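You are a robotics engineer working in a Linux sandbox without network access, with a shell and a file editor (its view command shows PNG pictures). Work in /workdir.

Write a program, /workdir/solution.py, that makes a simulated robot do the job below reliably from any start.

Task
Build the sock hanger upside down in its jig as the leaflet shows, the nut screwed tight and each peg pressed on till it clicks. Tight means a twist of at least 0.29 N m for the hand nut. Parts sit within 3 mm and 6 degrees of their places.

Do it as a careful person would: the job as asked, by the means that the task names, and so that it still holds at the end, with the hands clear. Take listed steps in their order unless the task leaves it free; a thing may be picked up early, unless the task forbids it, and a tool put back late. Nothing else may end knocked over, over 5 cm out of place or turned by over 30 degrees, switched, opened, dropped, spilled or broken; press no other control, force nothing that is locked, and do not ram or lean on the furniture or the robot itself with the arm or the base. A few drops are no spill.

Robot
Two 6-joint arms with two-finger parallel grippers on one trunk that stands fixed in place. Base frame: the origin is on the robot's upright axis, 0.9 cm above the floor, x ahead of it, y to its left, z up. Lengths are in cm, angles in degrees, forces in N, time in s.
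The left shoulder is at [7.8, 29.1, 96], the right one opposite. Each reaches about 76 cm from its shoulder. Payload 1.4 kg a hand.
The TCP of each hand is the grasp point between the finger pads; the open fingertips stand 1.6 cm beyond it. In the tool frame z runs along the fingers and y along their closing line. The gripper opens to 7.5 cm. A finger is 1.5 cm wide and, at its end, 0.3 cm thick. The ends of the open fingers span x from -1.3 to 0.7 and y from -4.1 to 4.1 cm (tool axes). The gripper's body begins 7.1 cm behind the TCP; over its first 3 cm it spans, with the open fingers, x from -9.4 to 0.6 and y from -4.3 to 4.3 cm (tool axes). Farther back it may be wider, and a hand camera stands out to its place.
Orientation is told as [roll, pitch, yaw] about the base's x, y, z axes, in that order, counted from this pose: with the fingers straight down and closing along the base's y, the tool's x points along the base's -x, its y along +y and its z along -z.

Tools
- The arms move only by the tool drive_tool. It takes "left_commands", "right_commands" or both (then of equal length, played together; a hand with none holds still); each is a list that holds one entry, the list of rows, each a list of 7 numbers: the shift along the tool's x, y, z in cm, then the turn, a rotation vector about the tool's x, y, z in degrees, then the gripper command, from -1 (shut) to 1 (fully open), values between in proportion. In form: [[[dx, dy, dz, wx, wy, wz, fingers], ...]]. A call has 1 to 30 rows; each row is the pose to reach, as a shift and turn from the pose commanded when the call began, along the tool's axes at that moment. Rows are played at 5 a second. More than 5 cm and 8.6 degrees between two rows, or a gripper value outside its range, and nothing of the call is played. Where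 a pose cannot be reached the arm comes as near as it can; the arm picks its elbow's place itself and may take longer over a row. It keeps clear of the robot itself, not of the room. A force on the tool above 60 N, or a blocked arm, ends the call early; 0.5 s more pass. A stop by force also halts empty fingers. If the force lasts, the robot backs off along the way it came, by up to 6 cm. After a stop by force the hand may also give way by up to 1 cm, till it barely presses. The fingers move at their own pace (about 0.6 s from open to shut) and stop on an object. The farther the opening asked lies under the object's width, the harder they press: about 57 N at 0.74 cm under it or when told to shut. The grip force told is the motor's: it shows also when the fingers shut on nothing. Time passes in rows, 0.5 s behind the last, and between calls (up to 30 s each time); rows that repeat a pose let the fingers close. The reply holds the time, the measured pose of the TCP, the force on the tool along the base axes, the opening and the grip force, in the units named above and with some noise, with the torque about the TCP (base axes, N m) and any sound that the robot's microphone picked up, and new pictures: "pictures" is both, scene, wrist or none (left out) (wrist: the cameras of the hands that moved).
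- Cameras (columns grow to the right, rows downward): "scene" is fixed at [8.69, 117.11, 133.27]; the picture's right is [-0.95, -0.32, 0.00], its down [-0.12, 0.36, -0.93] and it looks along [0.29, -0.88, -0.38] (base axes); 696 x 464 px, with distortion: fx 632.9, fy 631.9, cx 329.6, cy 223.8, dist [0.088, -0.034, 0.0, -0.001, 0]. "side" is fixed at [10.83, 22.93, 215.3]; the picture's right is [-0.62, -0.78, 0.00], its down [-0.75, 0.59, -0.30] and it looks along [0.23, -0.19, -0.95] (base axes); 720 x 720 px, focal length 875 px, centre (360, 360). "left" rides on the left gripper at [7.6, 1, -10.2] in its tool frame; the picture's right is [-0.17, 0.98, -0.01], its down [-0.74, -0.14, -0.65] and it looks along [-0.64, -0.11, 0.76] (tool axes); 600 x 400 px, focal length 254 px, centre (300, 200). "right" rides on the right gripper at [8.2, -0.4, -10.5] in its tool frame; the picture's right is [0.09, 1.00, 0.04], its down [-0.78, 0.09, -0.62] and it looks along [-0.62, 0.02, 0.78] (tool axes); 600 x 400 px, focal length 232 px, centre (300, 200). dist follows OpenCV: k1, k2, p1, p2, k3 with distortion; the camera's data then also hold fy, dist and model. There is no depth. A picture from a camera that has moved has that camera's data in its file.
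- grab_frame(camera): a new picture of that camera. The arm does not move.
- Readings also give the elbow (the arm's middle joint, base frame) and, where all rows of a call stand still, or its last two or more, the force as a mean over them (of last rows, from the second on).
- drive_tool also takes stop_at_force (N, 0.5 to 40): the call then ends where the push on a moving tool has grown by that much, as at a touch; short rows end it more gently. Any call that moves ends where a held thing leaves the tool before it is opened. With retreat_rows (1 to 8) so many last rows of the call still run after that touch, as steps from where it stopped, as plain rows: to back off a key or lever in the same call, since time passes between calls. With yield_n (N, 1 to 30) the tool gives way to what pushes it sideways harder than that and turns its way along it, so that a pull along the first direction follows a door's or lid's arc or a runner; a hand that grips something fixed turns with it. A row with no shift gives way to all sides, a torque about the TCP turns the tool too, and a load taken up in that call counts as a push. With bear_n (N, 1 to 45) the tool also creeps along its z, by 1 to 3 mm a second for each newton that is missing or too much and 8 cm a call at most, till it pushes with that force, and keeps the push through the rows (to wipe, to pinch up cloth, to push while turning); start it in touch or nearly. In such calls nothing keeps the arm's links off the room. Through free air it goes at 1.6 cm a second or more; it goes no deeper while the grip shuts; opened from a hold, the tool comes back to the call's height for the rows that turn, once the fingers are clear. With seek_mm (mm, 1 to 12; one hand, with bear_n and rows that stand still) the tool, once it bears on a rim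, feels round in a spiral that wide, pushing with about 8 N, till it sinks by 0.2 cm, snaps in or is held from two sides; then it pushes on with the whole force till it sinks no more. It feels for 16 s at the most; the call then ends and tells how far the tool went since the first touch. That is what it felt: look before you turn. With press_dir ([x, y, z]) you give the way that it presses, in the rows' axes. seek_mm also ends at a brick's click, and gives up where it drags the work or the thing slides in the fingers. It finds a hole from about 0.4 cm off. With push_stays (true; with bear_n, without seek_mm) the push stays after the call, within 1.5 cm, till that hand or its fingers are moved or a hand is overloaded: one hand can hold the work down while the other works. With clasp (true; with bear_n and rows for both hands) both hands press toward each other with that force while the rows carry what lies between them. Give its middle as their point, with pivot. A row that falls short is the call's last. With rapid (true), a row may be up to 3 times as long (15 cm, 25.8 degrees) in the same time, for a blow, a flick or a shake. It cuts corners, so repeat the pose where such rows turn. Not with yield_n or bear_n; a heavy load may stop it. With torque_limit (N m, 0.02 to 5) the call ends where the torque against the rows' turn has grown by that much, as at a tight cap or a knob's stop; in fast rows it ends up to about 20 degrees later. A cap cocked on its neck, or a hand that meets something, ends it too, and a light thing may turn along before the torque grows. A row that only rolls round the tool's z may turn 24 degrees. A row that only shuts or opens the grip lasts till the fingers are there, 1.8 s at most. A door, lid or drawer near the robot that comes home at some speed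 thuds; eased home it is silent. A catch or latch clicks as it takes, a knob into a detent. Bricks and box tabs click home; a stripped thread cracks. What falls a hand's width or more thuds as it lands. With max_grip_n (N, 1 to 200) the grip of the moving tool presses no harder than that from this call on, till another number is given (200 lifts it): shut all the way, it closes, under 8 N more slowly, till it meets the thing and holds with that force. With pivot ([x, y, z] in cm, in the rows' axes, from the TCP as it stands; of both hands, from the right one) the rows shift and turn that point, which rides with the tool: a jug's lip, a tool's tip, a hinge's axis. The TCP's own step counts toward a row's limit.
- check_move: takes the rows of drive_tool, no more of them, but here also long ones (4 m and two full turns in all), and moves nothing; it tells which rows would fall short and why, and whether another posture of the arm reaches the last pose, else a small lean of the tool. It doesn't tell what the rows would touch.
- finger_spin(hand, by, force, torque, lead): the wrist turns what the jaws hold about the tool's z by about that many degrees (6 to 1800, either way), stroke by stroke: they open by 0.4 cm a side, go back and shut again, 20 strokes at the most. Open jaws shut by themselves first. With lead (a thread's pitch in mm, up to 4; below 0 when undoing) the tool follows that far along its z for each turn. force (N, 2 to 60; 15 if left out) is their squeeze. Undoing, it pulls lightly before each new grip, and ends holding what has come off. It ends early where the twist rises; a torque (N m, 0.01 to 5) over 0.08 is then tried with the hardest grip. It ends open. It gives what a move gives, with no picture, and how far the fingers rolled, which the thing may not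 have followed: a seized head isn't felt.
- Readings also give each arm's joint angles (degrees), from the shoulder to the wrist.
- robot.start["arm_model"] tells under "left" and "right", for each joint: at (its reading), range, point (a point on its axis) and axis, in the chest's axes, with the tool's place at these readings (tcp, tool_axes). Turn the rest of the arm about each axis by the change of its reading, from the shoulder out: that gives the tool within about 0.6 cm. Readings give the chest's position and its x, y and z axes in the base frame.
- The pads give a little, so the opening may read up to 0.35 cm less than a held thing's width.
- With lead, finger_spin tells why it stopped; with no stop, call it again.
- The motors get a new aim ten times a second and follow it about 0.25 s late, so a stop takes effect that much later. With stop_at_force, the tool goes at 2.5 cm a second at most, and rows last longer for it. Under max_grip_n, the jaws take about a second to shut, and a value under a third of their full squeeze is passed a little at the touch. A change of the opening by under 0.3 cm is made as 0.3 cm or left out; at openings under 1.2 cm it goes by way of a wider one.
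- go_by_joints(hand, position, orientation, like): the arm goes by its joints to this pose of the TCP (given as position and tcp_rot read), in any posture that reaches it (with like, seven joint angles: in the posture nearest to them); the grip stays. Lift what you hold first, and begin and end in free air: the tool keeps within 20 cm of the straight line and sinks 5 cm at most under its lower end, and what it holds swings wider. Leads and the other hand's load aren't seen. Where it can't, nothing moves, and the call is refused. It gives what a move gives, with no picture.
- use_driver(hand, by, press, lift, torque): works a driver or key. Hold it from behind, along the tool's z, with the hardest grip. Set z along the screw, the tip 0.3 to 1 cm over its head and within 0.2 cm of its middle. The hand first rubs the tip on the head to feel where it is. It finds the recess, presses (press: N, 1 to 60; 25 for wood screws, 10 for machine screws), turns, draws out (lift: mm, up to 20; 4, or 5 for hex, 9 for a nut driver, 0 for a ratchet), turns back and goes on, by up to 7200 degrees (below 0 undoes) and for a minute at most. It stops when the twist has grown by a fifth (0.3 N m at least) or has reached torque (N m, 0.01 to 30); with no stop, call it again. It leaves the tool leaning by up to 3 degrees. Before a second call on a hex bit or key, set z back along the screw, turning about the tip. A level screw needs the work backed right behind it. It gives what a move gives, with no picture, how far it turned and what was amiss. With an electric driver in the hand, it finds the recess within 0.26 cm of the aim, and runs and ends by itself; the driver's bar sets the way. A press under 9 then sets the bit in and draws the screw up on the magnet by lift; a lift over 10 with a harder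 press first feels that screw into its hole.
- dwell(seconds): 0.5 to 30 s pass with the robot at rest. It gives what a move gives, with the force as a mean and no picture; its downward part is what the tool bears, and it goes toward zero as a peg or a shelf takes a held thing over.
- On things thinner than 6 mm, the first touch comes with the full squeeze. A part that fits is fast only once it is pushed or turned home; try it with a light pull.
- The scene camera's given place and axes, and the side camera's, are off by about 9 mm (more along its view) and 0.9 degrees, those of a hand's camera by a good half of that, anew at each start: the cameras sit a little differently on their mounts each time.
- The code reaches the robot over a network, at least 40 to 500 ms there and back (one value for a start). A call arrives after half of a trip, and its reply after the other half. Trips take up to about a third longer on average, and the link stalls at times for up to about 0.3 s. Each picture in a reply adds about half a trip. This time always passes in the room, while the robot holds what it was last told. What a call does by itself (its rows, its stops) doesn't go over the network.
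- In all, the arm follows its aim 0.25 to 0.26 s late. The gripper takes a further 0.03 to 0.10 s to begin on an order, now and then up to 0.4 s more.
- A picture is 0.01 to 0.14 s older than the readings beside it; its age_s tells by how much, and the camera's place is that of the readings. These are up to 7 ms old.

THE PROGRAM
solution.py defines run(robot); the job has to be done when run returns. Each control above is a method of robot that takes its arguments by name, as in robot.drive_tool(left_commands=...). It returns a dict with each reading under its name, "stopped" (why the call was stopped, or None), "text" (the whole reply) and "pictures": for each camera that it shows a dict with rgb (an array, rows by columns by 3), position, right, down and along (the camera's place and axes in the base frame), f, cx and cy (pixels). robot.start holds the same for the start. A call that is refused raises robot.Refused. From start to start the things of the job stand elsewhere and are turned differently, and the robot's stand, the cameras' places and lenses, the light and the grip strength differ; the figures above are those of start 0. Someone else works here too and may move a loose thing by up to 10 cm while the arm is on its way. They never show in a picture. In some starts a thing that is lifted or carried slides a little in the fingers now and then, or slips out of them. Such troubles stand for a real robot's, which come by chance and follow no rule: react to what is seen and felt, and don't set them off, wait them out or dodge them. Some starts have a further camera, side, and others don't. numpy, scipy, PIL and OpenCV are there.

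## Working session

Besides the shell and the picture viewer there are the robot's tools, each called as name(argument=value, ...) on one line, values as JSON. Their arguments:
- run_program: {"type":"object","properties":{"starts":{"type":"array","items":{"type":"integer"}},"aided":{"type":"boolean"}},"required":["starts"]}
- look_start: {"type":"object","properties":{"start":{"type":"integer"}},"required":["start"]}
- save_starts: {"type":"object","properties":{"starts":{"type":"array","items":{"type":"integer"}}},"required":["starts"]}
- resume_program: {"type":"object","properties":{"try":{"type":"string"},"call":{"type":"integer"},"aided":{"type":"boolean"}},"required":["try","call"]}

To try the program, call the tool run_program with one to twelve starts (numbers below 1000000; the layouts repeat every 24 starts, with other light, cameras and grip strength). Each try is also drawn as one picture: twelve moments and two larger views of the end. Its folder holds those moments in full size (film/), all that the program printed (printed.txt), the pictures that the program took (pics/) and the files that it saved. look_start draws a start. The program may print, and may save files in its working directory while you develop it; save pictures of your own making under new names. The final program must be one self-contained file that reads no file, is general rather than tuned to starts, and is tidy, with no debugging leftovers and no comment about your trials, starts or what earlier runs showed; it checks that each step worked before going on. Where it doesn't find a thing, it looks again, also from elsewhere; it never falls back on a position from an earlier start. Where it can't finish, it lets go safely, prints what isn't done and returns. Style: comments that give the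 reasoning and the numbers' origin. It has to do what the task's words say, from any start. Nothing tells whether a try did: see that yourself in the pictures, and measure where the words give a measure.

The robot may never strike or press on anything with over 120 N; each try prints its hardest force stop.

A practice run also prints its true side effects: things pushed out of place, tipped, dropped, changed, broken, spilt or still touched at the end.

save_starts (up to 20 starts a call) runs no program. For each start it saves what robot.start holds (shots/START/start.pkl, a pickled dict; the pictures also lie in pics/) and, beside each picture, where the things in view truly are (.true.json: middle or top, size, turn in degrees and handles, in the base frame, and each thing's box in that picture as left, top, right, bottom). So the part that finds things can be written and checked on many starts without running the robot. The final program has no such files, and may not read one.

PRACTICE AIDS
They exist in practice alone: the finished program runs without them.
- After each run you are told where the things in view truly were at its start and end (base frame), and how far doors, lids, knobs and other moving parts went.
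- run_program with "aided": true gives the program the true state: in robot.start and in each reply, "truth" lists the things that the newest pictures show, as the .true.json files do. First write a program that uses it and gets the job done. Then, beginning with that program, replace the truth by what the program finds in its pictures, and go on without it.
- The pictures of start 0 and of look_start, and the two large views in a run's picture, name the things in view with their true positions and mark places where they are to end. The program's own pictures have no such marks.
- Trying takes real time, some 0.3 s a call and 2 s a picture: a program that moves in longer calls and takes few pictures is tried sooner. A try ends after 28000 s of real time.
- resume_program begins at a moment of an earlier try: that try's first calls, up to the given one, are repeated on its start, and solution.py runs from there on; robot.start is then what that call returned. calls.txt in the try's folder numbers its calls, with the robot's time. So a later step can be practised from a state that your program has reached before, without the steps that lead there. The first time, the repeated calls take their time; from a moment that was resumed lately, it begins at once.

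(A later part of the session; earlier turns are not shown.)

```bash
cd /workdir && ls runs/049_start61 | head -30; ls runs/049_start61/film; cat dev/ck.py; cat src/90_dbg.py
```

```text
calls.txt
dbg.txt
film
film.png
lead.txt
pics
printed.txt
solution.py
stock.pkl
v
00_0s.png
01_19s.png
02_58s.png
03_79s.png
04_108s.png
05_127s.png
06_161s.png
07_196s.png
08_248s.png
09_293s.png
10_365s.png
11_407s.png
import sys,glob; sys.path.insert(0,'/workdir/dev')
G={'__name__':'<run_path>'}; exec(compile(''.join(open(f).read() for f in sorted(glob.glob('/workdir/src/*.py'))),'solution.py','exec'),G); globals().update({k:v for k,v in G.items() if k!='__name__'})
DBG['on']=False
def draw_fit(im, fit, k, org=(0, 0)):
    if not hasattr(fit, 'dbg'): return
    pixels, normals, misses, left, found, trust, hits = fit.dbg
    if len(pixels) != len(fit.border): return
    for p, n, m, l, h, b in zip(pixels, normals, misses, left, hits, fit.border):
        q = (p + n * (m - l) + .5 - org) * k - .5
        cv2.circle(im, (int(q[0] * 8), int(q[1] * 8)), 6 if k < 2.5 else 9, ((0, 255, 0) if b else (255, 255, 0)) if h else ((0, 0, 255) if b else (255, 0, 255)), -1, cv2.LINE_AA, 3)


def crop_fit(fit, size=400, more=()):
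    pic = fit.picture
    px = fit.dbg[0] if hasattr(fit, 'dbg') else pic.project(fit.thing.position[None])[0]
    c = (px.min(0) + px.max(0)) / 2; r = max((px.max(0) - px.min(0)).max() / 2 + 8, 25)
    k = size / (2 * r); org = c - r + .5
    M = np.array([[k, 0, (.5 - org[0]) * k - .5], [0, k, (.5 - org[1]) * k - .5]])
    im = cv2.warpAffine(np.clip(pic.rgb[..., ::-1], 0, 255).astype(np.uint8), M, (size, size), flags=cv2.INTER_CUBIC)
    for f in (fit, *more): draw_fit(im, f, k, org)
    return im




import os, pickle, time, sys
np.set_printoptions(precision=2, suppress=True, linewidth=250, legacy="1.25")
DBG = dict(calls=-2, pic=None, n=0, im=None, on=True, truth=None, clock=0., setbacks=0, most=14)


def dbg(*a):
    if DBG['on']: print(*a, file=open('dbg.txt', 'a'))


def log_call(hand, r):
    DBG['calls'] += 1; DBG['truth'] = r.get('truth'); DBG['clock'] = r['clock']
    ex = [l for l in r['text'].split('\n') if l.strip() and not l.startswith(('left_', 'right_', 'chest', 'clock', 'left joints allow', 'right joints allow', 'pictures', 'picture'))]
    f = sys._getframe(2); names = []
    while f and len(names) < 4: names.append(f.f_code.co_name); f = f.f_back
    if hasattr(hand, 'aim'):
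        dbg('   .', 't%.1f' % r['clock'], hand.side[0], '<'.join(n for n in names if n not in ('play', 'follow')), hand.model.pose[:3, 3], 'lag', (hand.aim - hand.model.joints).round(1), 'F', r[hand.side + '_force'], 'gap', hand.gap, r['stopped'] or '', ex or '')


def flush_pic():
    if DBG['im'] is not None:
        os.makedirs('v', exist_ok=True); cv2.imwrite('v/%03d.jpg' % DBG['n'], DBG['im'], [cv2.IMWRITE_JPEG_QUALITY, 88])


def log_fit(hand, picture, fit):
    if not DBG['on']: return
    if DBG['pic'] is not picture:
        flush_pic(); DBG['pic'] = picture; DBG['n'] += 1
        DBG['im'] = cv2.resize(np.clip(picture.rgb[..., ::-1], 0, 255).astype(np.uint8), None, fx=2, fy=2, interpolation=cv2.INTER_CUBIC)
    if fit is not None and fit.outline > 15:
        draw_fit(DBG['im'], fit, 2)
        dbg('      v%d' % DBG['n'], fit.thing.kind, fit.thing.material, 'sup %.2f out %.0f shown %.2f sur %.1f' % (fit.support, fit.outline, fit.shown, fit.surprise), fit.change)


NAMES = dict(arm='hanger arm', disc='clamp disc', nut='hand nut', peg='swivel peg', hub='hanger hub', board='pin board')
MIDS = dict(arm=1.02, disc=0.41, nut=1.27, peg=2.68, hub=-1.63, board=0.8)


def truth_of(thing, scale, frame=None):
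    if not DBG['truth'] or thing.kind not in NAMES: return ''
    frame = thing.pose if frame is None else frame
    c = apply(frame, Z * MIDS[thing.kind] * scale)
    L = [t for t in DBG['truth'] if t['name'] == NAMES[thing.kind]]
    if not L: return ''
    t = min(L, key=lambda t: norm(t['centre'] - c))
    return 'TRUE-est %s tilt %s/%.0f yaw %s/%.0f foot %s' % (t['centre'] - c, t['tilt'], angle_between(frame[:3, 2], Z), t['yaw'], heading(frame[:3, 0]), t['foot_top_z'])


def log_lead(hand, went, step):
    if DBG['on']: print(hand.side, *np.concatenate([hand.model.joints, hand.aim - hand.model.joints, went, step]).round(2), file=open('lead.txt', 'a'))


def checkpoint(W, name, *more):
    rb = W.hands[0].robot
    if not DBG['on']: return
    for h in W.hands: h.robot = None
    tr, W.troubles = W.troubles, None
    import types
    m = sys.modules.setdefault(Thing.__module__, types.ModuleType(Thing.__module__))
    for k, v in globals().items():
        if isinstance(v, type) and v.__module__ == Thing.__module__: setattr(m, k, v)
    pickle.dump((W, *more), open(name + '.pkl', 'wb')); dbg("SAVED", name, "clock", DBG["clock"])
    for h in W.hands: h.robot = rb
    W.troubles = tr


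def restore(robot, path):
    import types
    m = sys.modules.setdefault(Thing.__module__, types.ModuleType(Thing.__module__))
    for k, v in globals().items():
        if isinstance(v, type) and v.__module__ == Thing.__module__: setattr(m, k, v)
    W, *more = pickle.load(open(path, 'rb'))
    for h in W.hands: h.robot = robot; h.__dict__.setdefault('heard_snap', False)
    if not W.seats: W.mark_ground()
    W.troubles = (Setback, robot.Refused) if robot else (Setback,); W.planner = Raker(W); W.__dict__.setdefault('ready', set()); W.__dict__.setdefault('strokes_left', 50)
    for m, seats in W.seats.items():
        for s in seats: s.__dict__.setdefault('fast', bool(s.part) and m in ('teal', 'orange')); s.__dict__.setdefault('tried', False)
    return (W, *more)
```

```bash
cd /workdir && cat src/65_handling.py
```

```text
# ---------------------------------------------------------------------------
# Handling: picking a part up, laying it down, and getting it onto its pin
# ---------------------------------------------------------------------------

# How far the pin, screw or stud that a part goes onto stands above the part's seat.
PIN_TOPS = {"arm": PIN_HEIGHT, "disc": SCREW_HEIGHT - ARM_HEIGHT, "nut": SCREW_HEIGHT - ARM_HEIGHT - DISC_HEIGHT,
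            "peg": STUD_HEIGHT}


class Handler(Finder):
    hanger_seen = True

    @property
    def hanger(self):
        return [thing for thing in self.things if thing.mounted]

    def hole(self, part):
        """The mouth of a part's hole, in its own frame."""
        return X * ARM_HOLE * self.scale * (part.kind == "arm")

    def pick(self, leg):
        hand, part, grasp = leg.hand, leg.part, leg.grasp
        dbg("PICK", part.kind, part.material, hand.side, grasp.label, leg.skew, part.position, "cost %.1f" % leg.cost, "seat" if leg.seat else "relay")  #DBG

        approach, span, _ = grasp.askew(part.kind, *leg.skew)

        def tool(rise):
            return nudged(bearing(part) @ approach, Z * rise)

        def expect(planned):
            moved = inverse(planned) @ tool(0)
            if part not in self.things or norm(moved[:3, 3]) > 1.2 or norm(turn_of(moved[:3, :3])) > 15:
                raise Setback(f"the {part.kind} is not where it was")

        planned = tool(0)
        self.travel(hand, hand.model.links_for(tool(3.5)), span * self.scale + SPARE, picture=True)
        picture = hand.picture()
        self.track(hand, picture, hand.fingers, 30)
        self.scan(hand, picture)
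        for _ in range(3):
            expect(planned)
            hand.settle(tool(1.5), within=0.35)
            self.estimator.loosen(part, doubt((0.1, 0.1, 0.02), 1))
            self.look(hand, [part])
            if norm((hand.model.pose - tool(0))[:2, 3]) < 0.35:
                break
            if part.kind == "arm":  # its sides fit anywhere along its length, and then either way round
                self.review(hand, hand.picture(), part)
        else:
            raise Setback(f"the hand does not get over the {part.kind}")
        try:
            if leg.skew[1] or hand.model.links[2] < -42 and part.kind != "arm":
                self.scoop(hand, part, grasp, tool(0))
            else:
                hand.move(tool(0))
                hand.settle(tool(0), within=0.12)
                self.shut(hand, part, grasp, tool(0))
        except Setback:
            self.lose(part)  # it wasn't there, or it has been pushed: it has to be found anew
            raise
        self.take(hand, part, grasp)
        hand.move(nudged(hand.model.pose, Z * 3.5), picture=True)
        self.check_hold(hand)
        dbg("  lifted gap", hand.gap, truth_of(part, self.scale))  #DBG

    def scoop(self, hand, part, grasp, tool):
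        """Shut the fingers with their tips bearing lightly on the floor: for a leaning grip, or a stretched, unsteady arm."""
        hand.follow([hand.model.links_for(tool), hand.model.links_for(nudged(tool, -Z * 0.6)) + hand.push_offset(tool[:3, 3], -Z * 2)])
        dbg("    scoop err", hand.model.pose[:3, 3] - tool[:3, 3])  #DBG
        for opening in np.arange(hand.gap - 1, grasp.width, -1.2):
            hand.grip(opening)
        dbg("    scoop err", hand.model.pose[:3, 3] - tool[:3, 3])  #DBG
        self.shut(hand, part, grasp, hand.model.pose)

    def shut(self, hand, part, grasp, tool):
        """Shut the fingers on a part, if they have got to their pose, and check that it is between them."""
        dbg("    at grasp err", hand.model.pose[:3, 3] - tool[:3, 3], truth_of(part, self.scale))  #DBG
        if norm((hand.model.pose - tool)[:3, 3]) > 0.55:
            raise Setback(f"the fingers do not get around the {part.kind}")
        hand.grip(0)
        narrower = 0.3 if part.kind == "arm" else 0.75  # an arm that has fallen on its side is 4 mm narrower
        if not max(0.2, grasp.width * self.scale - narrower) < hand.gap < grasp.width * self.scale + 0.3:
            dbg("  gap", hand.gap)  #DBG
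            hand.grip(max(hand.gap, grasp.width * self.scale) + SPARE)
            raise Setback(f"the fingers have missed the {part.kind}")

    def take(self, hand, part, grasp):
        """From now on the part rides with the hand, squared up and centred between its fingers."""
        pinch, hand.source = grasp.pinch[:3, 3], bearing(part)
        frame = inverse(hand.model.pose) @ part.pose @ pose(pinch)
        frame = nudged(frame, -Y * frame[1, 3], swing(frame[:3, :3] @ (frame[1, :3] * grasp.square), Y))
        part.frame, part.holder, part.mounted, hand.held = frame @ pose(-pinch), hand.model, False, part
        self.estimator.put(part, doubt((0.15, 0.07, 0.15), (2, 4, 2)))

    def check_hold(self, hand):
        """Find the held part in the fingers anew: it may have slid, or slipped out."""
        part, picture = hand.held, hand.picture()
        if hand.gap < 0.2:
            raise Setback(f"the {part.kind} is not in the fingers")
        if "peg" in part.kind and hand.gap < 3:  # the pads have rolled it till its sides or its jaws' backs lie flat on them
            along = part.frame[:3, 2]
            side = unit(np.cross(Y, along))
            frames = [pose(part.frame[:3, 3], np.array([x, np.cross(along, x), along]).T) for x in (side, np.cross(along, side))]
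            merits = []
            for part.frame in frames:
                merits.append(self.fit(hand, picture, part).merit)
            part.frame = frames[np.argmax(merits)]
        slides = [((slide, 0.02, slide), (0.5, 2 + 10 * slide, 0.5)) for slide in (0.05, 0.3, 0.8)]
        fits = [self.fit(hand, picture, part, doubt(*slide, hand.model.pose[:3, :3])) for slide in slides]
        best = np.argmax(np.array([fit.merit + fit.cross_merit for fit in fits]) - (0, 0.1, 0.3))  # long slides are rare
        self.estimator.loosen(part, doubt(*slides[best]))
        # Glare may take half of its edges, shade its ends, and the hub may hide nearly all of it.
        if not self.track(hand, picture, part, support=0.35 + 0.1 * (best + (part.kind != "arm"))) and fits[0].outline > 70:
            raise Setback(f"the {part.kind} sits oddly in the fingers")

    def let_go(self, hand, seat=None):
        """Take the push off, open the fingers and rise clear; the part stays where it is, or settles on its seat."""
        part = hand.held
        hand.relax()
        part.frame, part.holder, hand.held = part.pose, None, None
        self.estimator.put(part, doubt(0.2, 3))
        if seat:
            goal = seat.pose(self.scale)
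            axes = goal[:3, :3] if part.kind == "arm" else turn(swing(part.pose[:3, 2], Z)) @ part.pose[:3, :3]
            # A nut that is not yet screwed on, or a peg that has not clicked, stands about 6 mm high.
            part.frame, part.mounted, seat.part = pose(goal[:3, 3] + Z * 0.6 * (not seat.fast), axes), True, part
            slack = doubt((0.05, 0.05, 0.05 if seat.fast else 0.3), (0.5, 0.5, 5 if part.kind == "peg" else 1))
            self.estimator.put(part, slack, seat.base)
        hand.grip(hand.gap + SPARE)
        hand.move(nudged(hand.model.pose, Z * 3.5), picture=True)

    def lay_down(self, hand, tool):
        """Put the held part down with the tool at this pose, after a look that the spot is still free."""
        part = hand.held
        self.travel(hand, hand.model.links_for(nudged(tool, Z * 3.5)), picture=True)
        self.scan(hand, hand.picture())
        if self.heights(apply(tool @ part.frame, CLOUDS[part.kind] * self.scale), PARTS).any():
            raise Setback("something lies on the spot")
        tool = self.grounded(hand, tool)
        for depth in (0.5, 1.3):  # feel for the table: the soft arm presses with some newtons
            hand.move(nudged(tool, -Z * depth), pace=0.2, free=False)
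            dbg("  felt", (hand.model.pose - tool)[:3, 3], hand.reply[hand.side + "_force"])  #DBG
            if (hand.model.pose - tool)[2, 3] > -0.25:
                break
        if abs((hand.model.pose - tool)[2, 3]) > 1:
            self.planner.shunned.append(self.middle(part))
            raise Setback(f"the {part.kind} does not come to rest on the table")
        self.let_go(hand)
        middle = self.middle(part)
        part.frame, slack = self.resting(part.kind, middle, heading(part.pose[:3, 2 if part.kind == "peg" else 0]), part)
        self.estimator.put(part, slack, self.jig)
        part.trust = 0.5
        if part not in self.scan(hand, hand.picture()):  # it may cling to a pad; opening wide shakes it off
            dbg("  UNSEEN after laying", truth_of(part, self.scale))  #DBG
            clear = (gap for gap in (hand.OPEN, 6, 4.5) if self.cost_at(hand, hand.model.links, gap, self.obstacles(hand)) < CLASH)
            hand.grip(max(next(clear, 0), hand.gap), picture=True)
            self.scan(hand, hand.picture())
        dbg("  laid", part in self.things, truth_of(part, self.scale))  #DBG

    def stroke(self, part, stroke):
        """Slide a part along, with the tip bearing lightly on the floor, and find it anew; gives it, or None."""
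        (_, hand, tool, shift, _), before, count = stroke, self.middle(part), len(self.loose(part.material))
        self.planner.mistrust[hand, heading(shift) // 45] += 1  # it stays only if the part doesn't move
        self.travel(hand, hand.model.links_for(nudged(tool, Z * 3.5)), 0, picture=True)
        if hand.held:
            frame = hand.held.frame
            self.check_hold(hand)
            if norm(hand.held.frame[:3, 0] - frame[:3, 0]) > 0.05:
                raise Setback("the stick has slid in the fingers")
        self.scan(hand, hand.picture())
        if part not in self.things or norm(self.middle(part) - before) > 1.2:
            raise Setback(f"the {part.kind} is not where it was")
        tool = nudged(tool, self.middle(part) - before)
        hand.settle(nudged(tool, Z * 1.8), within=0.25)
        press = hand.push_offset(before, -Z * 2)
        path = [hand.model.links_for(nudged(tool, shift * share)) for share in np.linspace(0, 1, int(2 * norm(shift)))]
        hand.follow(path[:1] + [links + press for links in path], free=False)
        hand.move(nudged(tool, shift - unit(shift) * 0.4 + Z * 3.5), picture=True)
        dbg("  RAKED", shift, truth_of(part, self.scale), "yaw before %.0f" % heading(part.pose[:3, 2 * (part.kind == "peg")]), hand.model.links.round())  #DBG
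        part.frame = nudged(part.frame, shift / 2)
        self.lose(part)
        others = self.loose(part.material)
        self.scan(hand, hand.picture())
        self.gather(part.material, count)
        part = next((new for new in self.loose(part.material) if new not in others), None)
        self.planner.mistrust[hand, heading(shift) // 45] -= bool(part and norm(self.middle(part) - before) > 1)
        return part

    def over_seat(self, leg, rise):
        """The tool's pose that holds the part upright, this high over its seat."""
        goal = leg.seat.pose(self.scale)
        if leg.part.kind != "arm":  # a round part goes on at the heading that was planned for the tool
            axes = (leg.end @ leg.part.frame)[:3, :3]
            goal = pose(goal[:3, 3], turn(swing(axes[:, 2], goal[:3, 2])) @ axes)
        return nudged(goal, Z * rise) @ inverse(leg.part.frame)

    def miss(self, part, seat):
        return apply(part.pose, self.hole(part)) - apply(seat.pose(self.scale), self.hole(part))

    def rattle(self, amount):
        """The hanger sits loosely in its jig, so it may have shifted as a whole."""
        self.estimator.loosen_together(self.hanger, self.hub.position, amount**2 * doubt((0.02, 0.02, 0.01), (0.05, 0.05, 0.3)))

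    def sight(self, leg):
        """How far the held part's hole is from its seat, by one picture of both."""
        hand, part, base = leg.hand, leg.part, leg.seat.base
        self.estimator.loosen(part, doubt((0.03, 0.02, 0.03), (0.3, 0.7, 0.3)))
        self.estimator.loosen(base, doubt((0.01, 0.01, 0.005), (0.03, 0.03, 0.1)))
        self.rattle(1)
        picture = hand.picture()
        if not self.track(hand, picture, part, 1):
            self.check_hold(hand)
        self.hanger_seen = any([self.track(hand, picture, thing, 1 if thing is base else 5, 0.45 if thing is self.hub else 0.6)
                                for thing in self.hanger])
        return self.miss(part, leg.seat)

    def landings(self, leg, catch):
        """Set the held part down on its pin, again and again; the hole finds the pin from as far off as catch.

        After each landing near the pin, this gives the part's height over its seat, and the height of the pin's top.
        Resting there, the part's height is known, so one picture tells the miss in both level directions. Each
        landing that fails rules out a spot, so the aim moves on.
        """
        hand, part = leg.hand, leg.part
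        top = PIN_TOPS[part.kind] * self.scale
        self.travel(hand, hand.model.links_for(self.over_seat(leg, top + 2.2)), picture=True)
        self.check_hold(hand)
        self.look(hand, [self.jig])
        self.rattle(2)
        self.sight(leg)
        spots = level_grid((0, 0), 0.6, 0.025).reshape(-1, 3)[:, :2]
        untried, aim, slide, levels, bias = np.ones(len(spots)), np.zeros(2), np.zeros(2), [], np.zeros(3)
        for _ in range(6):
            for _ in range(3):
                hand.move(nudged(self.over_seat(leg, top + 0.6), bias), picture=True)
                miss = self.sight(leg)
                dbg("  hover", miss, truth_of(part, self.scale))  #DBG
                if norm((miss - bias)[:2]) < 0.4 and miss[2] < top + 1.2:
                    break
            for _ in range(6):
                hole = apply(part.frame, self.hole(part))
                target = apply(leg.seat.pose(self.scale), self.hole(part)) + bias + (*(aim - slide), top)
                hand.line_up(hole, target, catch / 2)
                hand.land(hole, target)
                miss = self.push(leg, 2, 2)
                dbg("  land", miss, "want", bias + (*aim, top), truth_of(part, self.scale))  #DBG
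                if norm(miss[:2]) < 0.5:
                    yield miss[2], top + bias[2]
                if norm(miss[:2]) > 0.7 or not -0.4 < miss[2] - top < 0.8:
                    break
                ray = unit(target - hand.model.camera[:3, 3])
                spread = 0.2**2 * np.outer(ray, ray) + np.diag([0.05, 0.05, 0.08])**2  # a picture tells little of range
                gain = spread[2] / spread[2, 2]
                levels.append(miss[2] - top)
                landed = (miss - gain * levels[-1])[:2]
                slide = np.clip(slide + 0.4 * (landed - aim), -0.2, 0.2)
                bias, spread = gain * max(np.median(levels[-4:]), -0.05), (spread - np.outer(gain, spread[2]))[:2, :2]
                for spot, share in ((landed, 0.8), (aim, 0.25)):
                    untried *= 1 - share * ramp(norm(spots - spot), 1.4 * catch, 0.6 * catch)
                chance = untried * np.exp(-np.sqrt((spots @ np.linalg.inv(spread) * spots).sum(1)))
                aim = spots[ndimage.gaussian_filter(chance.reshape(49, 49), 26 * catch).argmax()]
                if angle_between(part.pose[:3, 2], Z) > 3.5 or norm((self.miss(part, leg.seat) - miss)[:2]) > 0.6:
                    break
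            short = top + 1 - self.miss(part, leg.seat)[2]
            if short > 0:
                hand.move(nudged(hand.model.pose, Z * short))
        raise Setback(f"the {part.kind} did not find its pin")

    def push(self, leg, force, shaking, depth=0.4, rub=0):
        """Push the held part down lightly; gives its miss after that."""
        leg.hand.sink(apply(leg.part.frame, self.hole(leg.part)), force, depth, shaking, rub)
        return self.sight(leg)

    def thread(self, leg):
        """Get the held part's hole over its pin, which leaves about a millimetre of room: it is on once it has sunk by 2 mm."""
        for level, top in self.landings(leg, 0.065):
            miss = self.push(leg, 3, 2.5) if 0.06 < top - level < 0.3 else self.miss(leg.part, leg.seat)
            if miss[2] != level: dbg("  sink", miss, truth_of(leg.part, self.scale))  #DBG
            if max(top, level) - miss[2] > 0.22 and norm(miss[:2]) < 0.5 and (leg.part.kind == "nut" or self.lower(leg)):
                return

    def lower(self, leg):
        """Slide an arm or the disc down its pin; tells whether the pin holds it.

        An arm that rests on the hub's ribs is rubbed across till it drops between them.
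        """
        miss = self.miss(leg.part, leg.seat)
        for rub in (2.5, 3.5, 4.5, 5, 6):
            if miss[2] < 0.35 or norm(miss[:2]) > 0.6:
                break
            miss = self.push(leg, 1.5, 2, min(miss[2], 0.8), rub * (leg.part.kind == "arm"))
            dbg("  lower", self.miss(leg.part, leg.seat), truth_of(leg.part, self.scale))  #DBG
        if miss[2] > 0.9 and norm(miss[:2]) < 0.6:
            raise Setback(f"the {leg.part.kind} does not go down")
        return norm(miss[:2]) < 0.6
```

View /workdir/runs/049_start61/film.png

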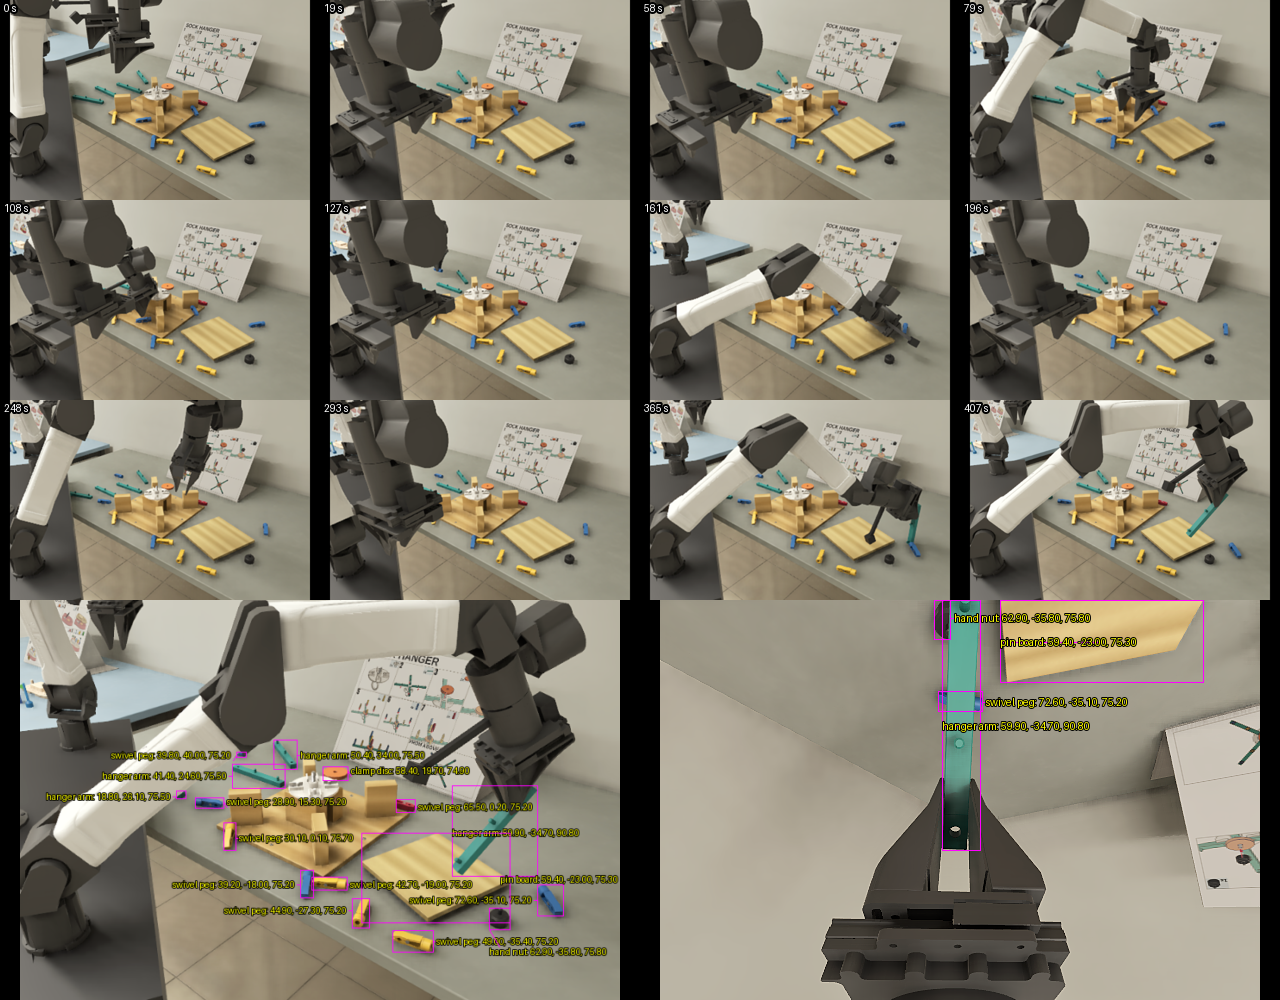

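```bash
cd /workdir && cat src/50_cell.py
```

```text
# ---------------------------------------------------------------------------
# The workplace: what stands where, keeping that up to date, and moving in it
# ---------------------------------------------------------------------------

CLASH = 100.0  # costs from here on mean too little room


def crowding(room):
    """The cost of passing a thing with this share of the wanted room."""
    return CLASH * (1.4 - room) if room < 0.4 else max(0.0, 1 / room**2 - 0.25)


class Workplace:
    def __init__(self, robot):
        self.estimator = Estimator()
        self.things = self.estimator.things
        self.hands = [Hand(robot, side, self.estimator) for side in ("left", "right")]
        self.shelf = Thing("shelf", SHELF, "dark", pose(), scales=False)
        self.jig = self.hub = None

    @property
    def scale(self):
        return self.estimator.scale

    @property
    def table(self):
        return self.jig.position[2]

    def middle(self, thing):
        return apply(thing.pose, thing.shape.middle * self.scale)

    def cloud(self, part):
        return apply(part.pose, CLOUDS[part.kind] * self.scale)

    def grounded(self, hand, tools):
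        """Poses of a tool, raised or lowered till its load, or else a finger, touches the table."""
        points = np.vstack([apply(hand.held.frame, CLOUDS[hand.held.kind] * self.scale), *hand.fingers.shape.corners])
        tools = tools.copy()
        tools[..., 2, 3] = self.table - (tools[..., 2, :3] @ points.T).min(-1)
        return tools

    def other(self, hand):
        return self.hands[hand is self.hands[0]]

    def screens(self):
        """All that can hide a thing from a camera."""
        return self.things + [self.shelf] + [piece for hand in self.hands for piece in (hand.fingers, hand.palm)]

    def fit(self, hand, picture, thing, slack=np.zeros((6, 6)), guess=()):
        fit = self.estimator.fit(hand.model, picture, thing, self.screens(), slack, guess)
        log_fit(hand, picture, fit)  #DBG
        return fit

    def track(self, hand, picture, thing, scatter=3, support=0.6):
        """Fit a known thing and believe the fit if it is sound; tells whether it was."""
        fit = self.fit(hand, picture, thing)
        sound = fit.support > support and fit.outline > (50 if fit.shown > 0.2 else 140) and fit.surprise < 6
        if sound:
            self.estimator.believe(hand.model, fit, scatter)
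        return sound

    def look(self, hand, things):
        picture = hand.picture()
        return [self.track(hand, picture, thing) for thing in things]

    def calibrate(self, hand):
        """Find a camera's place on its bracket from the fingers, seen wide open and nearly shut."""
        picture = hand.picture()
        fits = [self.fit(hand, picture, hand.fingers, guess=picture.pose[:3, 2] * depth) for depth in np.arange(-1.5, 1.6, 0.5)]
        best = max(fits, key=lambda fit: fit.support)
        if best.support > 0.6:  # weak evidence first: it only brings the guess near enough for the filter to be linear
            self.estimator.believe(hand.model, best, 30)
        self.track(hand, picture, hand.fingers)
        hand.grip(2.0, picture=True)
        self.look(hand, [hand.fingers])

    def cost_at(self, hand, links, gap, obstacles, load=None, margin=0.0):
        """How tight a posture is among the obstacles; load is a part and its pose in the tool."""
        tool, points, room = hand.points(links, gap)
        if load is not None:
            cloud = apply(tool @ load[1], CLOUDS[load[0].kind] * self.scale)
            points, room = np.vstack([points, cloud]), np.append(room, np.full(len(cloud), 0.4))
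        cost = crowding(((points[:, 2] - self.table - margin) / room).min())
        for thing in obstacles:
            size = self.scale if thing.scales else 1.0
            extra = margin + {"leaflet": 1.5, "shelf": 2.3, "berth": 10.0}.get(thing.kind, 0.0)  # these are known less well
            local = apply(inverse(thing.pose), points) / size
            near = norm(local - thing.shape.middle) < thing.shape.radius + 2 * room + extra
            if near.any():
                gaps = thing.shape.distances(local[near], 4 + extra) * size - extra
                loose = thing.kind in PARTS and not thing.mounted
                # A loose part may be brushed, though not trodden on.
                cost += min(crowding((gaps / room[near]).min()), 7 - 40 * min(gaps.min(), 0) if loose else math.inf)
        return cost

    def obstacles(self, hand, but=None):
        return [thing for thing in self.things if thing.holder is None and thing is not but] + [
            self.shelf, self.other(hand).berth]

    def route(self, hand, goal, gap):
        """A path of joint angles from where the hand is to the goal, as low as is clear of everything; and how tight it is."""
        obstacles, start = self.obstacles(hand), hand.model.links
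        inside = np.array([JOINT_MIN + 5, JOINT_MAX - 5]) + start - hand.model.joints

        def cost(links, margin=0.0):
            return self.cost_at(hand, links, gap, obstacles, hand.load, margin)

        def climb(links, height, drift):
            """Joint angles along a straight line up to a height above the table."""
            tool = chain(hand.side, links)[0]
            shift = turn(Z * links[0]) @ (*drift, max(0, self.table + height - tool[2, 3]))
            shares = np.linspace(0, 1, math.ceil(norm(shift) / 3.5) + 1)[1:]
            return [links] + [np.clip(solve_joints(hand.side, nudged(tool, shift * share)), *inside) for share in shares]

        ends = max(cost(start), cost(goal))
        least, path = 1.3 * CLASH, None
        for drift, height in itertools.product(((0, 0), (-5, 0), (5, 0), (0, 5), (0, -5)), (0, 9, 13, 16, 19, 23, 27)):
            up, down = climb(start, height, drift), climb(goal, height, drift)[::-1]
            count = int((np.abs(down[0] - up[-1]) / (2, 2, 3, 4, 5, 8)).max()) + 2
            # At speed the hand strays from its path by up to 2 cm. Out of a tight place it has to get; into one, it needn't.
            checks = itertools.chain((cost(links, 2.0 if count > 4 else 0.7) for links in np.linspace(up[-1], down[0], count)),
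                                     (weight * (cost(links) - ends) for weight, way in ((1, up), (2, down[::-1]))
                                      for a, b in zip(way, way[1:]) for links in np.linspace(a, b, 4)[1:]))
            worst = 0.0
            for value in checks:
                worst = max(worst, value)
                if worst >= least:
                    break
            else:
                least, path = worst, up[1:] + down
                if worst < 0.01:
                    break
        if path is None:
            raise Setback(f"no clear way for the {hand.side} arm")
        return path or [goal], least

    def travel(self, hand, goal, opening=None, picture=False):
        """Take a hand to these joint angles, after the other one has made room."""
        other = self.other(hand)
        if goal is not hand.park and not other.parked:
            self.travel(other, other.park)
        if goal is not hand.park:
            other.rest()
        hand.resync()
        path, tightness = self.route(hand, goal, hand.gap if opening is None else max(opening, hand.gap))
        hand.follow(path, opening=opening, picture=picture, pace=0.4 if tightness > 1 else 1.0)
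        if norm((chain(hand.side, hand.model.links)[0] - chain(hand.side, goal)[0])[:3, 3]) > 1.5: dbg("  ARRIVED off by", (chain(hand.side, hand.model.links)[0] - chain(hand.side, goal)[0])[:3, 3], "tight %.1f" % tightness)  #DBG
        if np.abs(hand.aim - hand.model.joints).max() > 5.5:  # friction alone holds a joint back by up to 3.5 degrees
            raise Setback(f"the {hand.side} arm was held up")
```

```bash
cd /workdir && cat src/55_find.py
```

```text
# ---------------------------------------------------------------------------
# Finding things. Colours, seen from above, say roughly where a thing may lie;
# only a fit of its edges makes it count as found.
# ---------------------------------------------------------------------------

KIT = {"teal": ("arm", 4), "orange": ("disc", 1), "dark": ("nut", 1),
       "yellow": ("peg", 4), "blue": ("peg", 4), "red": ("peg", 1)}
# How a part rests on a level top, with its middle over the origin. A peg's jaws hang 3 degrees below its socket.
RESTS = dict.fromkeys(PARTS, pose()) | {"peg": pose((-PEG_LENGTH / 2, 0, PEG_RADIUS + 0.07), turn(Y * 93))}


def footprint(points, yaw, cell, rim):
    """A template of the points' hull, seen from above: it adds up to 1 inside, and to -1 on a rim around it."""
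    half = int((norm(points[:, :2]).max() + rim) / cell) + 2
    inside = np.zeros((2 * half + 1,) * 2, np.uint8)
    cells = (points @ turn(Z * yaw).T)[:, :2] / cell + half
    cv2.fillConvexPoly(inside, cv2.convexHull(np.int32(cells * 8)), 1, shift=3)
    around = (ndimage.distance_transform_edt(inside == 0) <= rim / cell) & (inside == 0)
    return np.float32(inside / inside.sum() - around / max(around.sum(), 1))


def level_grid(middle, reach, cell):
    steps = np.arange(-reach, reach + cell / 2, cell)
    return np.stack([*np.meshgrid(steps + middle[0], steps + middle[1]), np.zeros((len(steps),) * 2)], -1)


def seen_from_above(picture, image, points):
    """An image's values at a grid of points in the room; 0 outside the picture."""
    pixels, depth = picture.project(points)
    return cv2.remap(np.float32(image), np.float32(pixels), None, cv2.INTER_LINEAR) * (depth > 2)


def best_places(scores, grid, yaws, count, apart):
    """The highest peaks of a stack of score maps, one for each yaw: score, position and yaw."""
    top = scores.max(0)
    for _ in range(count):
        at = np.unravel_index(top.argmax(), top.shape)
        yield top[at], grid[at], yaws[scores[(slice(None), *at)].argmax()]
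        top[norm(grid - grid[at]) < apart] = -np.inf


def leaflet_layers():
    """The leaflet shows as print higher up, and as paper that is paler than the table before and beside it."""
    def strip(z, y0, y1, ahead=0.0):
        x = z * math.tan(LEAFLET_LEAN * RAD) + ahead
        return box(x - 0.7, x + 0.7, y0, y1, z, z)[0]

    layers = [("print", strip(z, -20, 20), 0, 1) for z in (11, 16, 21)]
    for sign in (1, -1):
        layers.append(("white", strip(0, -21, 21, 1.4 * sign), 0, 2 * sign))
        layers += [("white", strip(4, end * (21 - 0.5 * sign), end * (21 - 4 * sign)), 0, 0.6 * sign) for end in (1, -1)]
    return layers


class Finder(Workplace):
    def __init__(self, robot):
        super().__init__(robot)
        self.ground, self.eyes, self.last_seen, self.glimpses = None, [], {}, {}

    def recall(self, hand, picture):
        """Put an arm's model back to where a picture was taken."""
        self.estimator.arm_moved(hand.model, picture.joints)
        picture.pose = hand.model.camera

    def find_fixture(self, views, kind, material, layers, period, table):
        """Search all pictures at once. A layer is (material, points of a level outline, width of its rim, weight)."""
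        grid, yaws = level_grid((45, 0), 80, 1.0), np.arange(0, period, 5)
        scores = np.zeros((len(yaws), *grid.shape[:2]))
        clear = [~(picture.hidden | picture.mask(self.things + [self.shelf], self.scale, 3)) for _, picture in views]
        votes = {look: [(2 * likeness(picture.rgb, look) - 1) * free for (_, picture), free in zip(views, clear)]
                 for look in {layer[0] for layer in layers}}
        for look, points, rim, weight in layers:
            level = grid + Z * (table + points[0, 2])
            total, count = (sum(seen_from_above(picture, image, level) for (_, picture), image in zip(views, images))
                            for images in (votes[look], clear))
            evidence = np.float32(total / (count + 1))
            scores += [weight * cv2.filter2D(evidence, -1, footprint(points, yaw, 1.0, rim)) for yaw in yaws]
        if kind == "leaflet":  # it faces the robot and can't stand in the jig
            scores[np.abs(angle_gap(yaws[:, None, None], np.arctan2(grid[..., 1], grid[..., 0]) / RAD)) > 45] = -np.inf
            scores[:, norm((grid - self.jig.position)[..., :2]) < 18] = -np.inf
        found = []
        for _, position, yaw in best_places(scores, grid, yaws, 3, 5):
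            thing = Thing(kind, SHAPES[kind], material, pose(position + Z * table, turn(Z * yaw)), scales=kind != "leaflet")
            slack = doubt((1.3, 1.3, 1.0 if kind == "jig" else 0.02), (0.05, 5 if kind == "leaflet" else 0.05, 3), turn(Z * yaw))
            worth = []
            for hand, picture in views:
                self.recall(hand, picture)
                fit = self.fit(hand, picture, thing, slack)
                worth.append(fit.support**2 * fit.outline)
            found.append((sum(worth), thing, worth))
        _, thing, worth = max(found, key=lambda entry: entry[0])
        dbg("fixture", kind, [(round(f[0]), f[1].position, round(heading(f[1].pose[:3, 0]))) for f in found])  #DBG
        self.estimator.put(thing, slack, self.jig)
        # Weak evidence first, while the arms' errors are large; the leaflet's print is easily taken for its edge.
        for scatter, index in itertools.product((200, 60 if kind == "leaflet" else 15), np.argsort(worth)[::-1]):
            self.recall(*views[index])
            thing.trust += self.track(*views[index], thing, scatter, 0.45)
        if not thing.trust and kind != "leaflet":  # an unsure leaflet is still worth keeping clear of
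            self.estimator.forget(thing)
            return None
        return thing

    def find_fixtures(self, views):
        """Find the jig with its hub, the pin board and the leaflet."""
        plate, top = SHAPES["jig"].corners[0][4:], circle(4, DECK)
        self.jig = self.find_fixture(views, "jig", "wood", [("wood", plate, 4, 1), ("white", top, 0, 0.5)], 90, TABLE_GUESS)
        if self.jig is None:
            raise Setback("the jig is not in sight")
        self.hub = Thing("hub", SHAPES["hub"], "white", self.jig.pose @ pose(Z * DECK * self.scale))
        self.hub.mounted = True
        self.estimator.put(self.hub, doubt((0.08, 0.08, 0.03), (0.1, 0.1, 0.8)), self.jig)
        self.find_fixture(views, "board", "wood", [("wood", SHAPES["board"].corners[0][4:], 3, 1)], 90, self.table)
        self.find_fixture(views, "leaflet", "white", leaflet_layers(), 360, self.table)

    def heights(self, points, kinds=("jig", "board"), but=None):
        """The height above the table of what lies under each point, up to a part's thickness above the plates."""
        levels = np.arange(0.1, 2.6, 0.2) * self.scale
        probes = (points[:, None] * (1, 1, 0) + np.outer(self.table + levels, Z)).reshape(-1, 3)
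        filled = np.zeros(len(probes), bool)
        for thing in self.things:
            if thing is not but and thing.holder is None and thing.kind in kinds:
                filled |= thing.shape.distances(apply(inverse(thing.pose), probes) / self.scale, 0.1) < 0
        return (filled.reshape(len(points), -1) * (levels + 0.1 * self.scale)).max(1)

    def resting(self, kind, position, yaw, but=None):
        """The pose of a part that lies there with its middle lowest, and its doubt, which is larger near a step."""
        frame = pose((*position[:2], self.table), turn(Z * yaw))
        rest = pose(RESTS[kind][:3, 3] * self.scale, RESTS[kind][:3, :3])
        cloud = apply(rest, CLOUDS[kind] * self.scale)
        even = np.ptp(self.heights(apply(frame, cloud * (1.05, 1.2, 1)), ("jig", "board", *PARTS), but)) < 0.1
        lift, tilt = (0.03, 0.5) if even else (0.2, 3 if kind == "arm" else 7)
        spin = (12, max(tilt, 2), 7) if kind == "peg" else (tilt, tilt, 5)
        along = np.linspace(cloud[:, 0].min(), cloud[:, 0].max(), 21)
        under = np.minimum(self.heights(apply(frame, np.outer(along, X))), PLATE * self.scale)
        slopes = np.linspace(-0.3, 0.3, 31)
        middles = (under - np.outer(slopes, along)).max(1)
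        propped = pose(Z * middles.min(), turn(-Y * math.atan(slopes[middles.argmin()]) / RAD))
        return frame @ propped @ rest, doubt((0.35, 0.35, lift), spin, frame[:3, :3])

    def other_ways(self, part):
        """Poses that look much like a part's own: the same way round, and end for end."""
        ends = [part.pose]
        if part.kind in ("arm", "peg"):
            middle = Z * PEG_LENGTH / 2 * self.scale if part.kind == "peg" else 0 * Z
            along = part.pose[:3, 2 if part.kind == "peg" else 0]
            aside = unit(np.cross(Z, along))
            flip = turn(180 * np.cross(along, aside)) @ turn(aside * 6 * (part.kind == "peg"))
            ends.append(nudged(part.pose @ pose(middle), 0, turn_of(flip)) @ pose(-middle))
        rolls = range(0, 180, {"peg": 90, "standing peg": 45}.get(part.kind, 180))
        return [[end @ pose(axes=turn(Z * roll)) for roll in rolls] for end in ends]

    def try_ways(self, hand, picture, part, slack):
        """The best fit for each way round of a part."""
        others = [thing for thing in self.screens() if thing is not part]
        fits = []
        for frames in self.other_ways(part):
            twins = [Thing(part.kind, part.shape, part.material, frame) for frame in frames]
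            for twin in twins:
                twin.tints = part.tints
            fits.append(max((self.estimator.fit(hand.model, picture, twin, others, slack) for twin in twins),
                            key=lambda fit: fit.merit))
        return fits

    def review(self, hand, picture, part):
        """Check a loose part against a picture: is it still there, and which way round? Tells whether it was seen."""
        middle = self.middle(part)
        if not picture.contains(middle):
            return False
        sharpness = min(picture.focal[0] / norm(middle - picture.pose[:3, 3]) / 10, 1.5)**2  # 1 at 10 pixels a cm
        fits = self.try_ways(hand, picture, part, doubt((0.2, 0.2, 0.1), 5 if part.kind == "peg" else 2))
        weight = sharpness * min(fit.shown for fit in fits)**2
        support = max(fit.support for fit in fits)
        part.trust = min(part.trust + weight * np.interp(support, (0.35, 0.6, 0.8), (-3, 0, 1)), 2)
        dbg("      review", part.material, middle, "w %.2f" % weight, [(round(f.support, 2), round(f.merit, 2)) for f in fits], "trust %.1f bias %.2f" % (part.trust, part.bias))  #DBG
        if part.trust < 0:
            self.lose(part)
        if support < 0.6:
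            return False
        part.bias = min(part.bias + weight * (fits[0].merit - fits[-1].merit), 0.3)
        best = fits[0] if part.bias >= 0 else fits[-1]
        if not np.allclose(best.start, part.pose) and (part.bias < 0 or weight > 0.4):
            self.enter(part, best.start)
        part.bias = abs(part.bias)
        self.estimator.loosen(part, doubt((0.05, 0.05, 0.01), 0.5))
        if self.track(hand, picture, part):
            return True
        self.enter(part, best.pose)  # it has been pushed a little
        return self.track(hand, picture, part)

    def lose(self, part):
        self.last_seen[part.material] = self.glimpses[part.material] = self.middle(part)
        self.estimator.forget(part)

    def enter(self, part, frame):
        middle = apply(frame, part.shape.middle * self.scale)
        part.frame = frame
        yaw = heading(frame[:3, 2 if part.kind == "peg" else 0])
        self.estimator.put(part, self.resting(part.kind, middle, yaw, part)[1], self.jig)

    def discover(self, hand, picture, material):
        """Enter the parts of one colour that a picture shows and that aren't known yet."""
        kind = KIT[material][0]
        outline = apply(RESTS[kind], CLOUDS[kind]) * self.scale
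        height = self.table + outline[:, 2].mean()
        like = likeness(picture.rgb, material)
        if material in ("yellow", "orange", "red"):  # on and near wood, only what is more vivid than the wood counts
            wood = self.jig.tints.get(hand.side, COLOURS["wood"][::2])
            hue, saturation, _ = hsv(picture.rgb)
            like *= ramp(np.abs(angle_gap(hue, wood[0])) / 50 + saturation - wood[1], 0.1, 0.25)
        blind = picture.hidden | picture.mask([self.shelf] + [t for t in self.things if t.kind == "leaflet"], self.scale, 3)
        known = picture.mask([thing for thing in self.things if thing.kind in PARTS], self.scale, 2)
        count, labels, boxes, centres = cv2.connectedComponentsWithStats(np.uint8((like > 0.5) & ~blind & ~known))
        area = cv2.contourArea(cv2.convexHull(np.float32(outline[:, :2])))
        yaws = np.arange(0, 180, {"arm": 6, "peg": 12}.get(kind, 180))
        for label in range(1, count):
            centre = picture.on_level(centres[label], height)
            reach = norm(centre - picture.pose[:3, 3])
            share = boxes[label, cv2.CC_STAT_AREA] * (picture.project(centre)[1] / picture.focal[0])**2 / area
            if not 0.2 < share < 8 or reach > 55:
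                continue
            grid = level_grid(centre, 2 * SHAPES[kind].radius + 3, 0.25)
            level = grid + Z * (height + min(self.heights(centre[None])[0], PLATE))
            blob = cv2.dilate(np.uint8(labels == label), np.ones((5, 5), np.uint8)) * like
            for _ in range(1 + int(share)):
                plan = seen_from_above(picture, blob * ~known, level)
                scores = np.array([cv2.filter2D(plan, -1, footprint(outline, yaw, 0.25, 0.5)) for yaw in yaws])
                places = [place for place in best_places(scores, grid, yaws, 2, 1.0) if place[0] > 0.2]
                part = next(filter(None, (self.prove(hand, picture, material, *place[1:]) for place in places)), None)
                if part is None:
                    break
                known |= picture.mask([part], self.scale, 2)

    def prove(self, hand, picture, material, position, yaw):
        """Enter a part that is thought to lie there, if its edges bear that out."""
        def attempt(kind, position):
            frame, slack = self.resting(kind, position, yaw)
            fits = self.try_ways(hand, picture, Thing(kind, SHAPES[kind], material, frame), slack)
            return max(fits, key=lambda fit: fit.merit), slack

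        fit, slack = attempt(KIT[material][0], position)
        if fit.thing.kind == "peg":  # one that stands looks much like one that lies farther off
            middle = self.middle(fit.thing)
            upright = attempt("standing peg", picture.on_level(picture.project(middle)[0], middle[2] + PEG_LENGTH / 2 - PEG_RADIUS))
            if upright[0].merit > fit.merit + 0.1:
                fit, slack = upright
        middle = apply(fit.pose, fit.thing.shape.middle * self.scale)
        dbg("      prove", material, fit.thing.kind, middle, "merit %.2f" % fit.merit, "sup %.2f shown %.2f out %.0f sur %.1f" % (fit.support, fit.shown, fit.outline, fit.surprise))  #DBG
        taken = any(thing.shape.distances(apply(inverse(thing.pose), middle[None]) / self.scale, 1)[0] < 0.25
                    for thing in self.things if thing.kind in PARTS)
        if taken:
            return None
        # Where it has been glimpsed before, less of it needs to show: a part close behind the jig's block never shows whole.
        least = 0.35 if norm(middle - self.glimpses.get(material, 0)) < 3 and fit.support > 0.8 else 0.6
        if fit.support < 0.72 or fit.shown < least or fit.surprise > 5:
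            if fit.support > 0.6:
                self.glimpses[material] = middle
            return None
        part = fit.thing
        self.estimator.put(part, slack, self.jig)
        self.estimator.believe(hand.model, fit, 3)
        self.review(hand, picture, part)
        return part

    def scan(self, hand, picture):
        """Bring everything that a picture shows up to date; gives the loose parts that were seen again."""
        for thing in self.things:
            if thing.kind in ("jig", "board"):
                self.track(hand, picture, thing)
        seen = [part for part in self.loose() if self.review(hand, picture, part)]
        for material, (_, count) in KIT.items():
            if sum(t.material == material and (t.mounted or t in seen or t.holder is not None) for t in self.things) < count:
                self.discover(hand, picture, material)
        return seen

    def loose(self, material=None):
        return [thing for thing in self.things if thing.kind in PARTS and not thing.mounted
                and thing.holder is None and material in (None, thing.material)]

    def in_sight(self, eye, points):
        """Which points no fixture and no mounted part hides from an eye."""
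        free = np.ones(len(points), bool)
        for thing in self.things + [self.shelf]:
            if thing.mounted or thing.kind not in PARTS:
                into, size = inverse(thing.pose), self.scale if thing.scales else 1.0
                free &= ~thing.shape.hides(apply(into, eye) / size, apply(into, points) / size)
        return free

    def inspect(self, target):
        """Take a close picture of a place, from another side than the last times; gives the hand and the picture."""
        options = []
        around = target + circle(2.2, 0.3, sides=8)
        for hand, swivel, tilt, reach in itertools.product(self.hands, (0, -35, 35, -75, 75, -90, 90), (-15, 0, 15, 30), (20, 25, 32)):
            outward, camera = heading(target - MOUNT[hand.side]), hand.model.camera_on_tool
            axes = tool_axes(outward + swivel, tilt)
            # The place is to show a little above the picture's middle, clear of the fingers.
            eye = target - axes @ camera[:3, :3] @ turn(X * 18) @ Z * reach
            if abs(swivel) == 90:  # with the place at the picture's side, the tool can lean, and the camera gets farther out
                axes = turn(-30 * turn(Z * outward)[:, 1]) @ axes
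            links = hand.model.links_for(pose(eye - axes @ camera[:3, 3], axes))
            if joint_room(hand.model.joints_for(links)) > 1:
                cost = reach / 8 + abs(swivel) / 80 + abs(tilt) / 40 + 8 * np.mean(~self.in_sight(eye, around))
                cost += sum(3 * ramp(norm(eye - old), 12, 0) for old in self.eyes[-12:]) + 0.4 * hand.parked
                options.append((cost, hand, links, eye))
        for _, hand, links, eye in sorted(options, key=lambda option: option[0]):
            if self.cost_at(hand, links, hand.OPEN, self.obstacles(hand), hand.load, 1.5) < 0.5:
                self.eyes.append(eye)
                self.travel(hand, links, None if hand.held else hand.OPEN, picture=True)
                return hand, hand.picture()
        raise Setback("no camera can get near that place")

    def search(self, material, count):
        """Look over the table, beginning where such a part was glimpsed or last seen, till enough of them are known."""
        points = level_grid((45, 0), 80, 4).reshape(-1, 3) + Z * (self.table + 1.5)
        hull = cv2.convexHull(np.float32(self.ground))
        beyond = np.array([-cv2.pointPolygonTest(hull, (float(x), float(y)), True) for x, y, _ in points])
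        order = norm(points - self.last_seen.get(material, self.jig.position)) + 3 * np.maximum(beyond, 0)
        left = (beyond < 18) & (self.heights(points) < 2)
        looked = []
        for _ in range(30):
            if len(self.loose(material)) >= count or not left.any():
                break
            target = self.glimpses.get(material)
            if target is None or self.heights(target[None], PARTS)[0] or sum(norm(target - old) < 4 for old in looked) > 2:
                target = points[left][order[left].argmin()]
            looked.append(target)
            left &= norm(points - target) > 5
            with contextlib.suppress(Setback):
                hand, picture = self.inspect(target)
                self.scan(hand, picture)
                eye = picture.pose[:3, 3]
                shown = seen_from_above(picture, ~picture.hidden, points[None])[0] > 0.5
                whole = [self.in_sight(eye, points + shift) for shift in circle(1.5, 0, sides=3)]
                left &= ~(shown & picture.contains(points, 25) & np.all(whole, 0) & (norm(points - eye) < 34))

    def gather(self, material, count, enough=None):
        """Make sure of this many loose parts of a colour, or of enough to go on: where and which way round they lie."""
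        for _ in range(2):
            self.search(material, enough or count)
            for part, _ in itertools.product(self.loose(material), range(2)):
                if part in self.things and (part.trust < 1 or part.bias < {"arm": 0.04, "peg": 0.12}.get(part.kind, 0)):
                    with contextlib.suppress(Setback):
                        self.scan(*self.inspect(self.middle(part)))
            for part in sorted(self.loose(material), key=lambda part: -part.trust)[count:]:
                self.estimator.forget(part)  # more than the kit has

    def survey(self):
        """Calibrate the cameras, sweep them over the table from above the leaflet's height, and find everything."""
        views = []
        for hand in self.hands:
            self.calibrate(hand)
            hand.follow([hand.park], opening=hand.OPEN, picture=True)
            views.append((hand, hand.picture()))
        for hand in self.hands:
            for outward, *others in ((45, 8, -8, 82), (0, 15, -22, 77), (-45, 15, -22, 77), (-55, 0, 3, 84), (-10, 0, 3, 84)):
                hand.follow([np.array([outward * np.sign(hand.park[0]), *others, 0, 0])], picture=True)
                views.append((hand, hand.picture()))
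            hand.follow([hand.park])
        try:
            self.find_fixtures(views)
            for view in views:
                self.recall(*view)
                self.scan(*view)
        finally:
            for hand in self.hands:
                hand.read(hand.reply)
        self.mark_ground()
        return True

    def take_stock(self):
        for material, (_, count) in KIT.items():
            self.gather(material, count)
        self.mark_ground()
        dbg('STOCK', round(self.scale, 3), [(p.material, round(p.trust, 1), round(p.bias, 2)) for p in self.loose()]); checkpoint(self, 'stock')  #DBG
        return True

    def mark_ground(self):
        """The table reaches as far as things stand on it, and presumably a little farther sideways; lay_down feels for it."""
        corners = [apply(thing.pose, thing.shape.corners[0] * self.scale) for thing in self.things if thing.trust >= 1]
        self.ground = feet = np.vstack([points[points[:, 2] < self.table + 3, :2] for points in corners])
        for thing, side in itertools.product(self.things, (70, -70)):
            if thing.kind == "leaflet" and thing.trust >= 1:  # it faces the table's front edge
                self.ground = np.vstack([self.ground, feet + 12 * turn(Z * (heading(thing.pose[:3, 0]) + side))[:2, 0]])
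```

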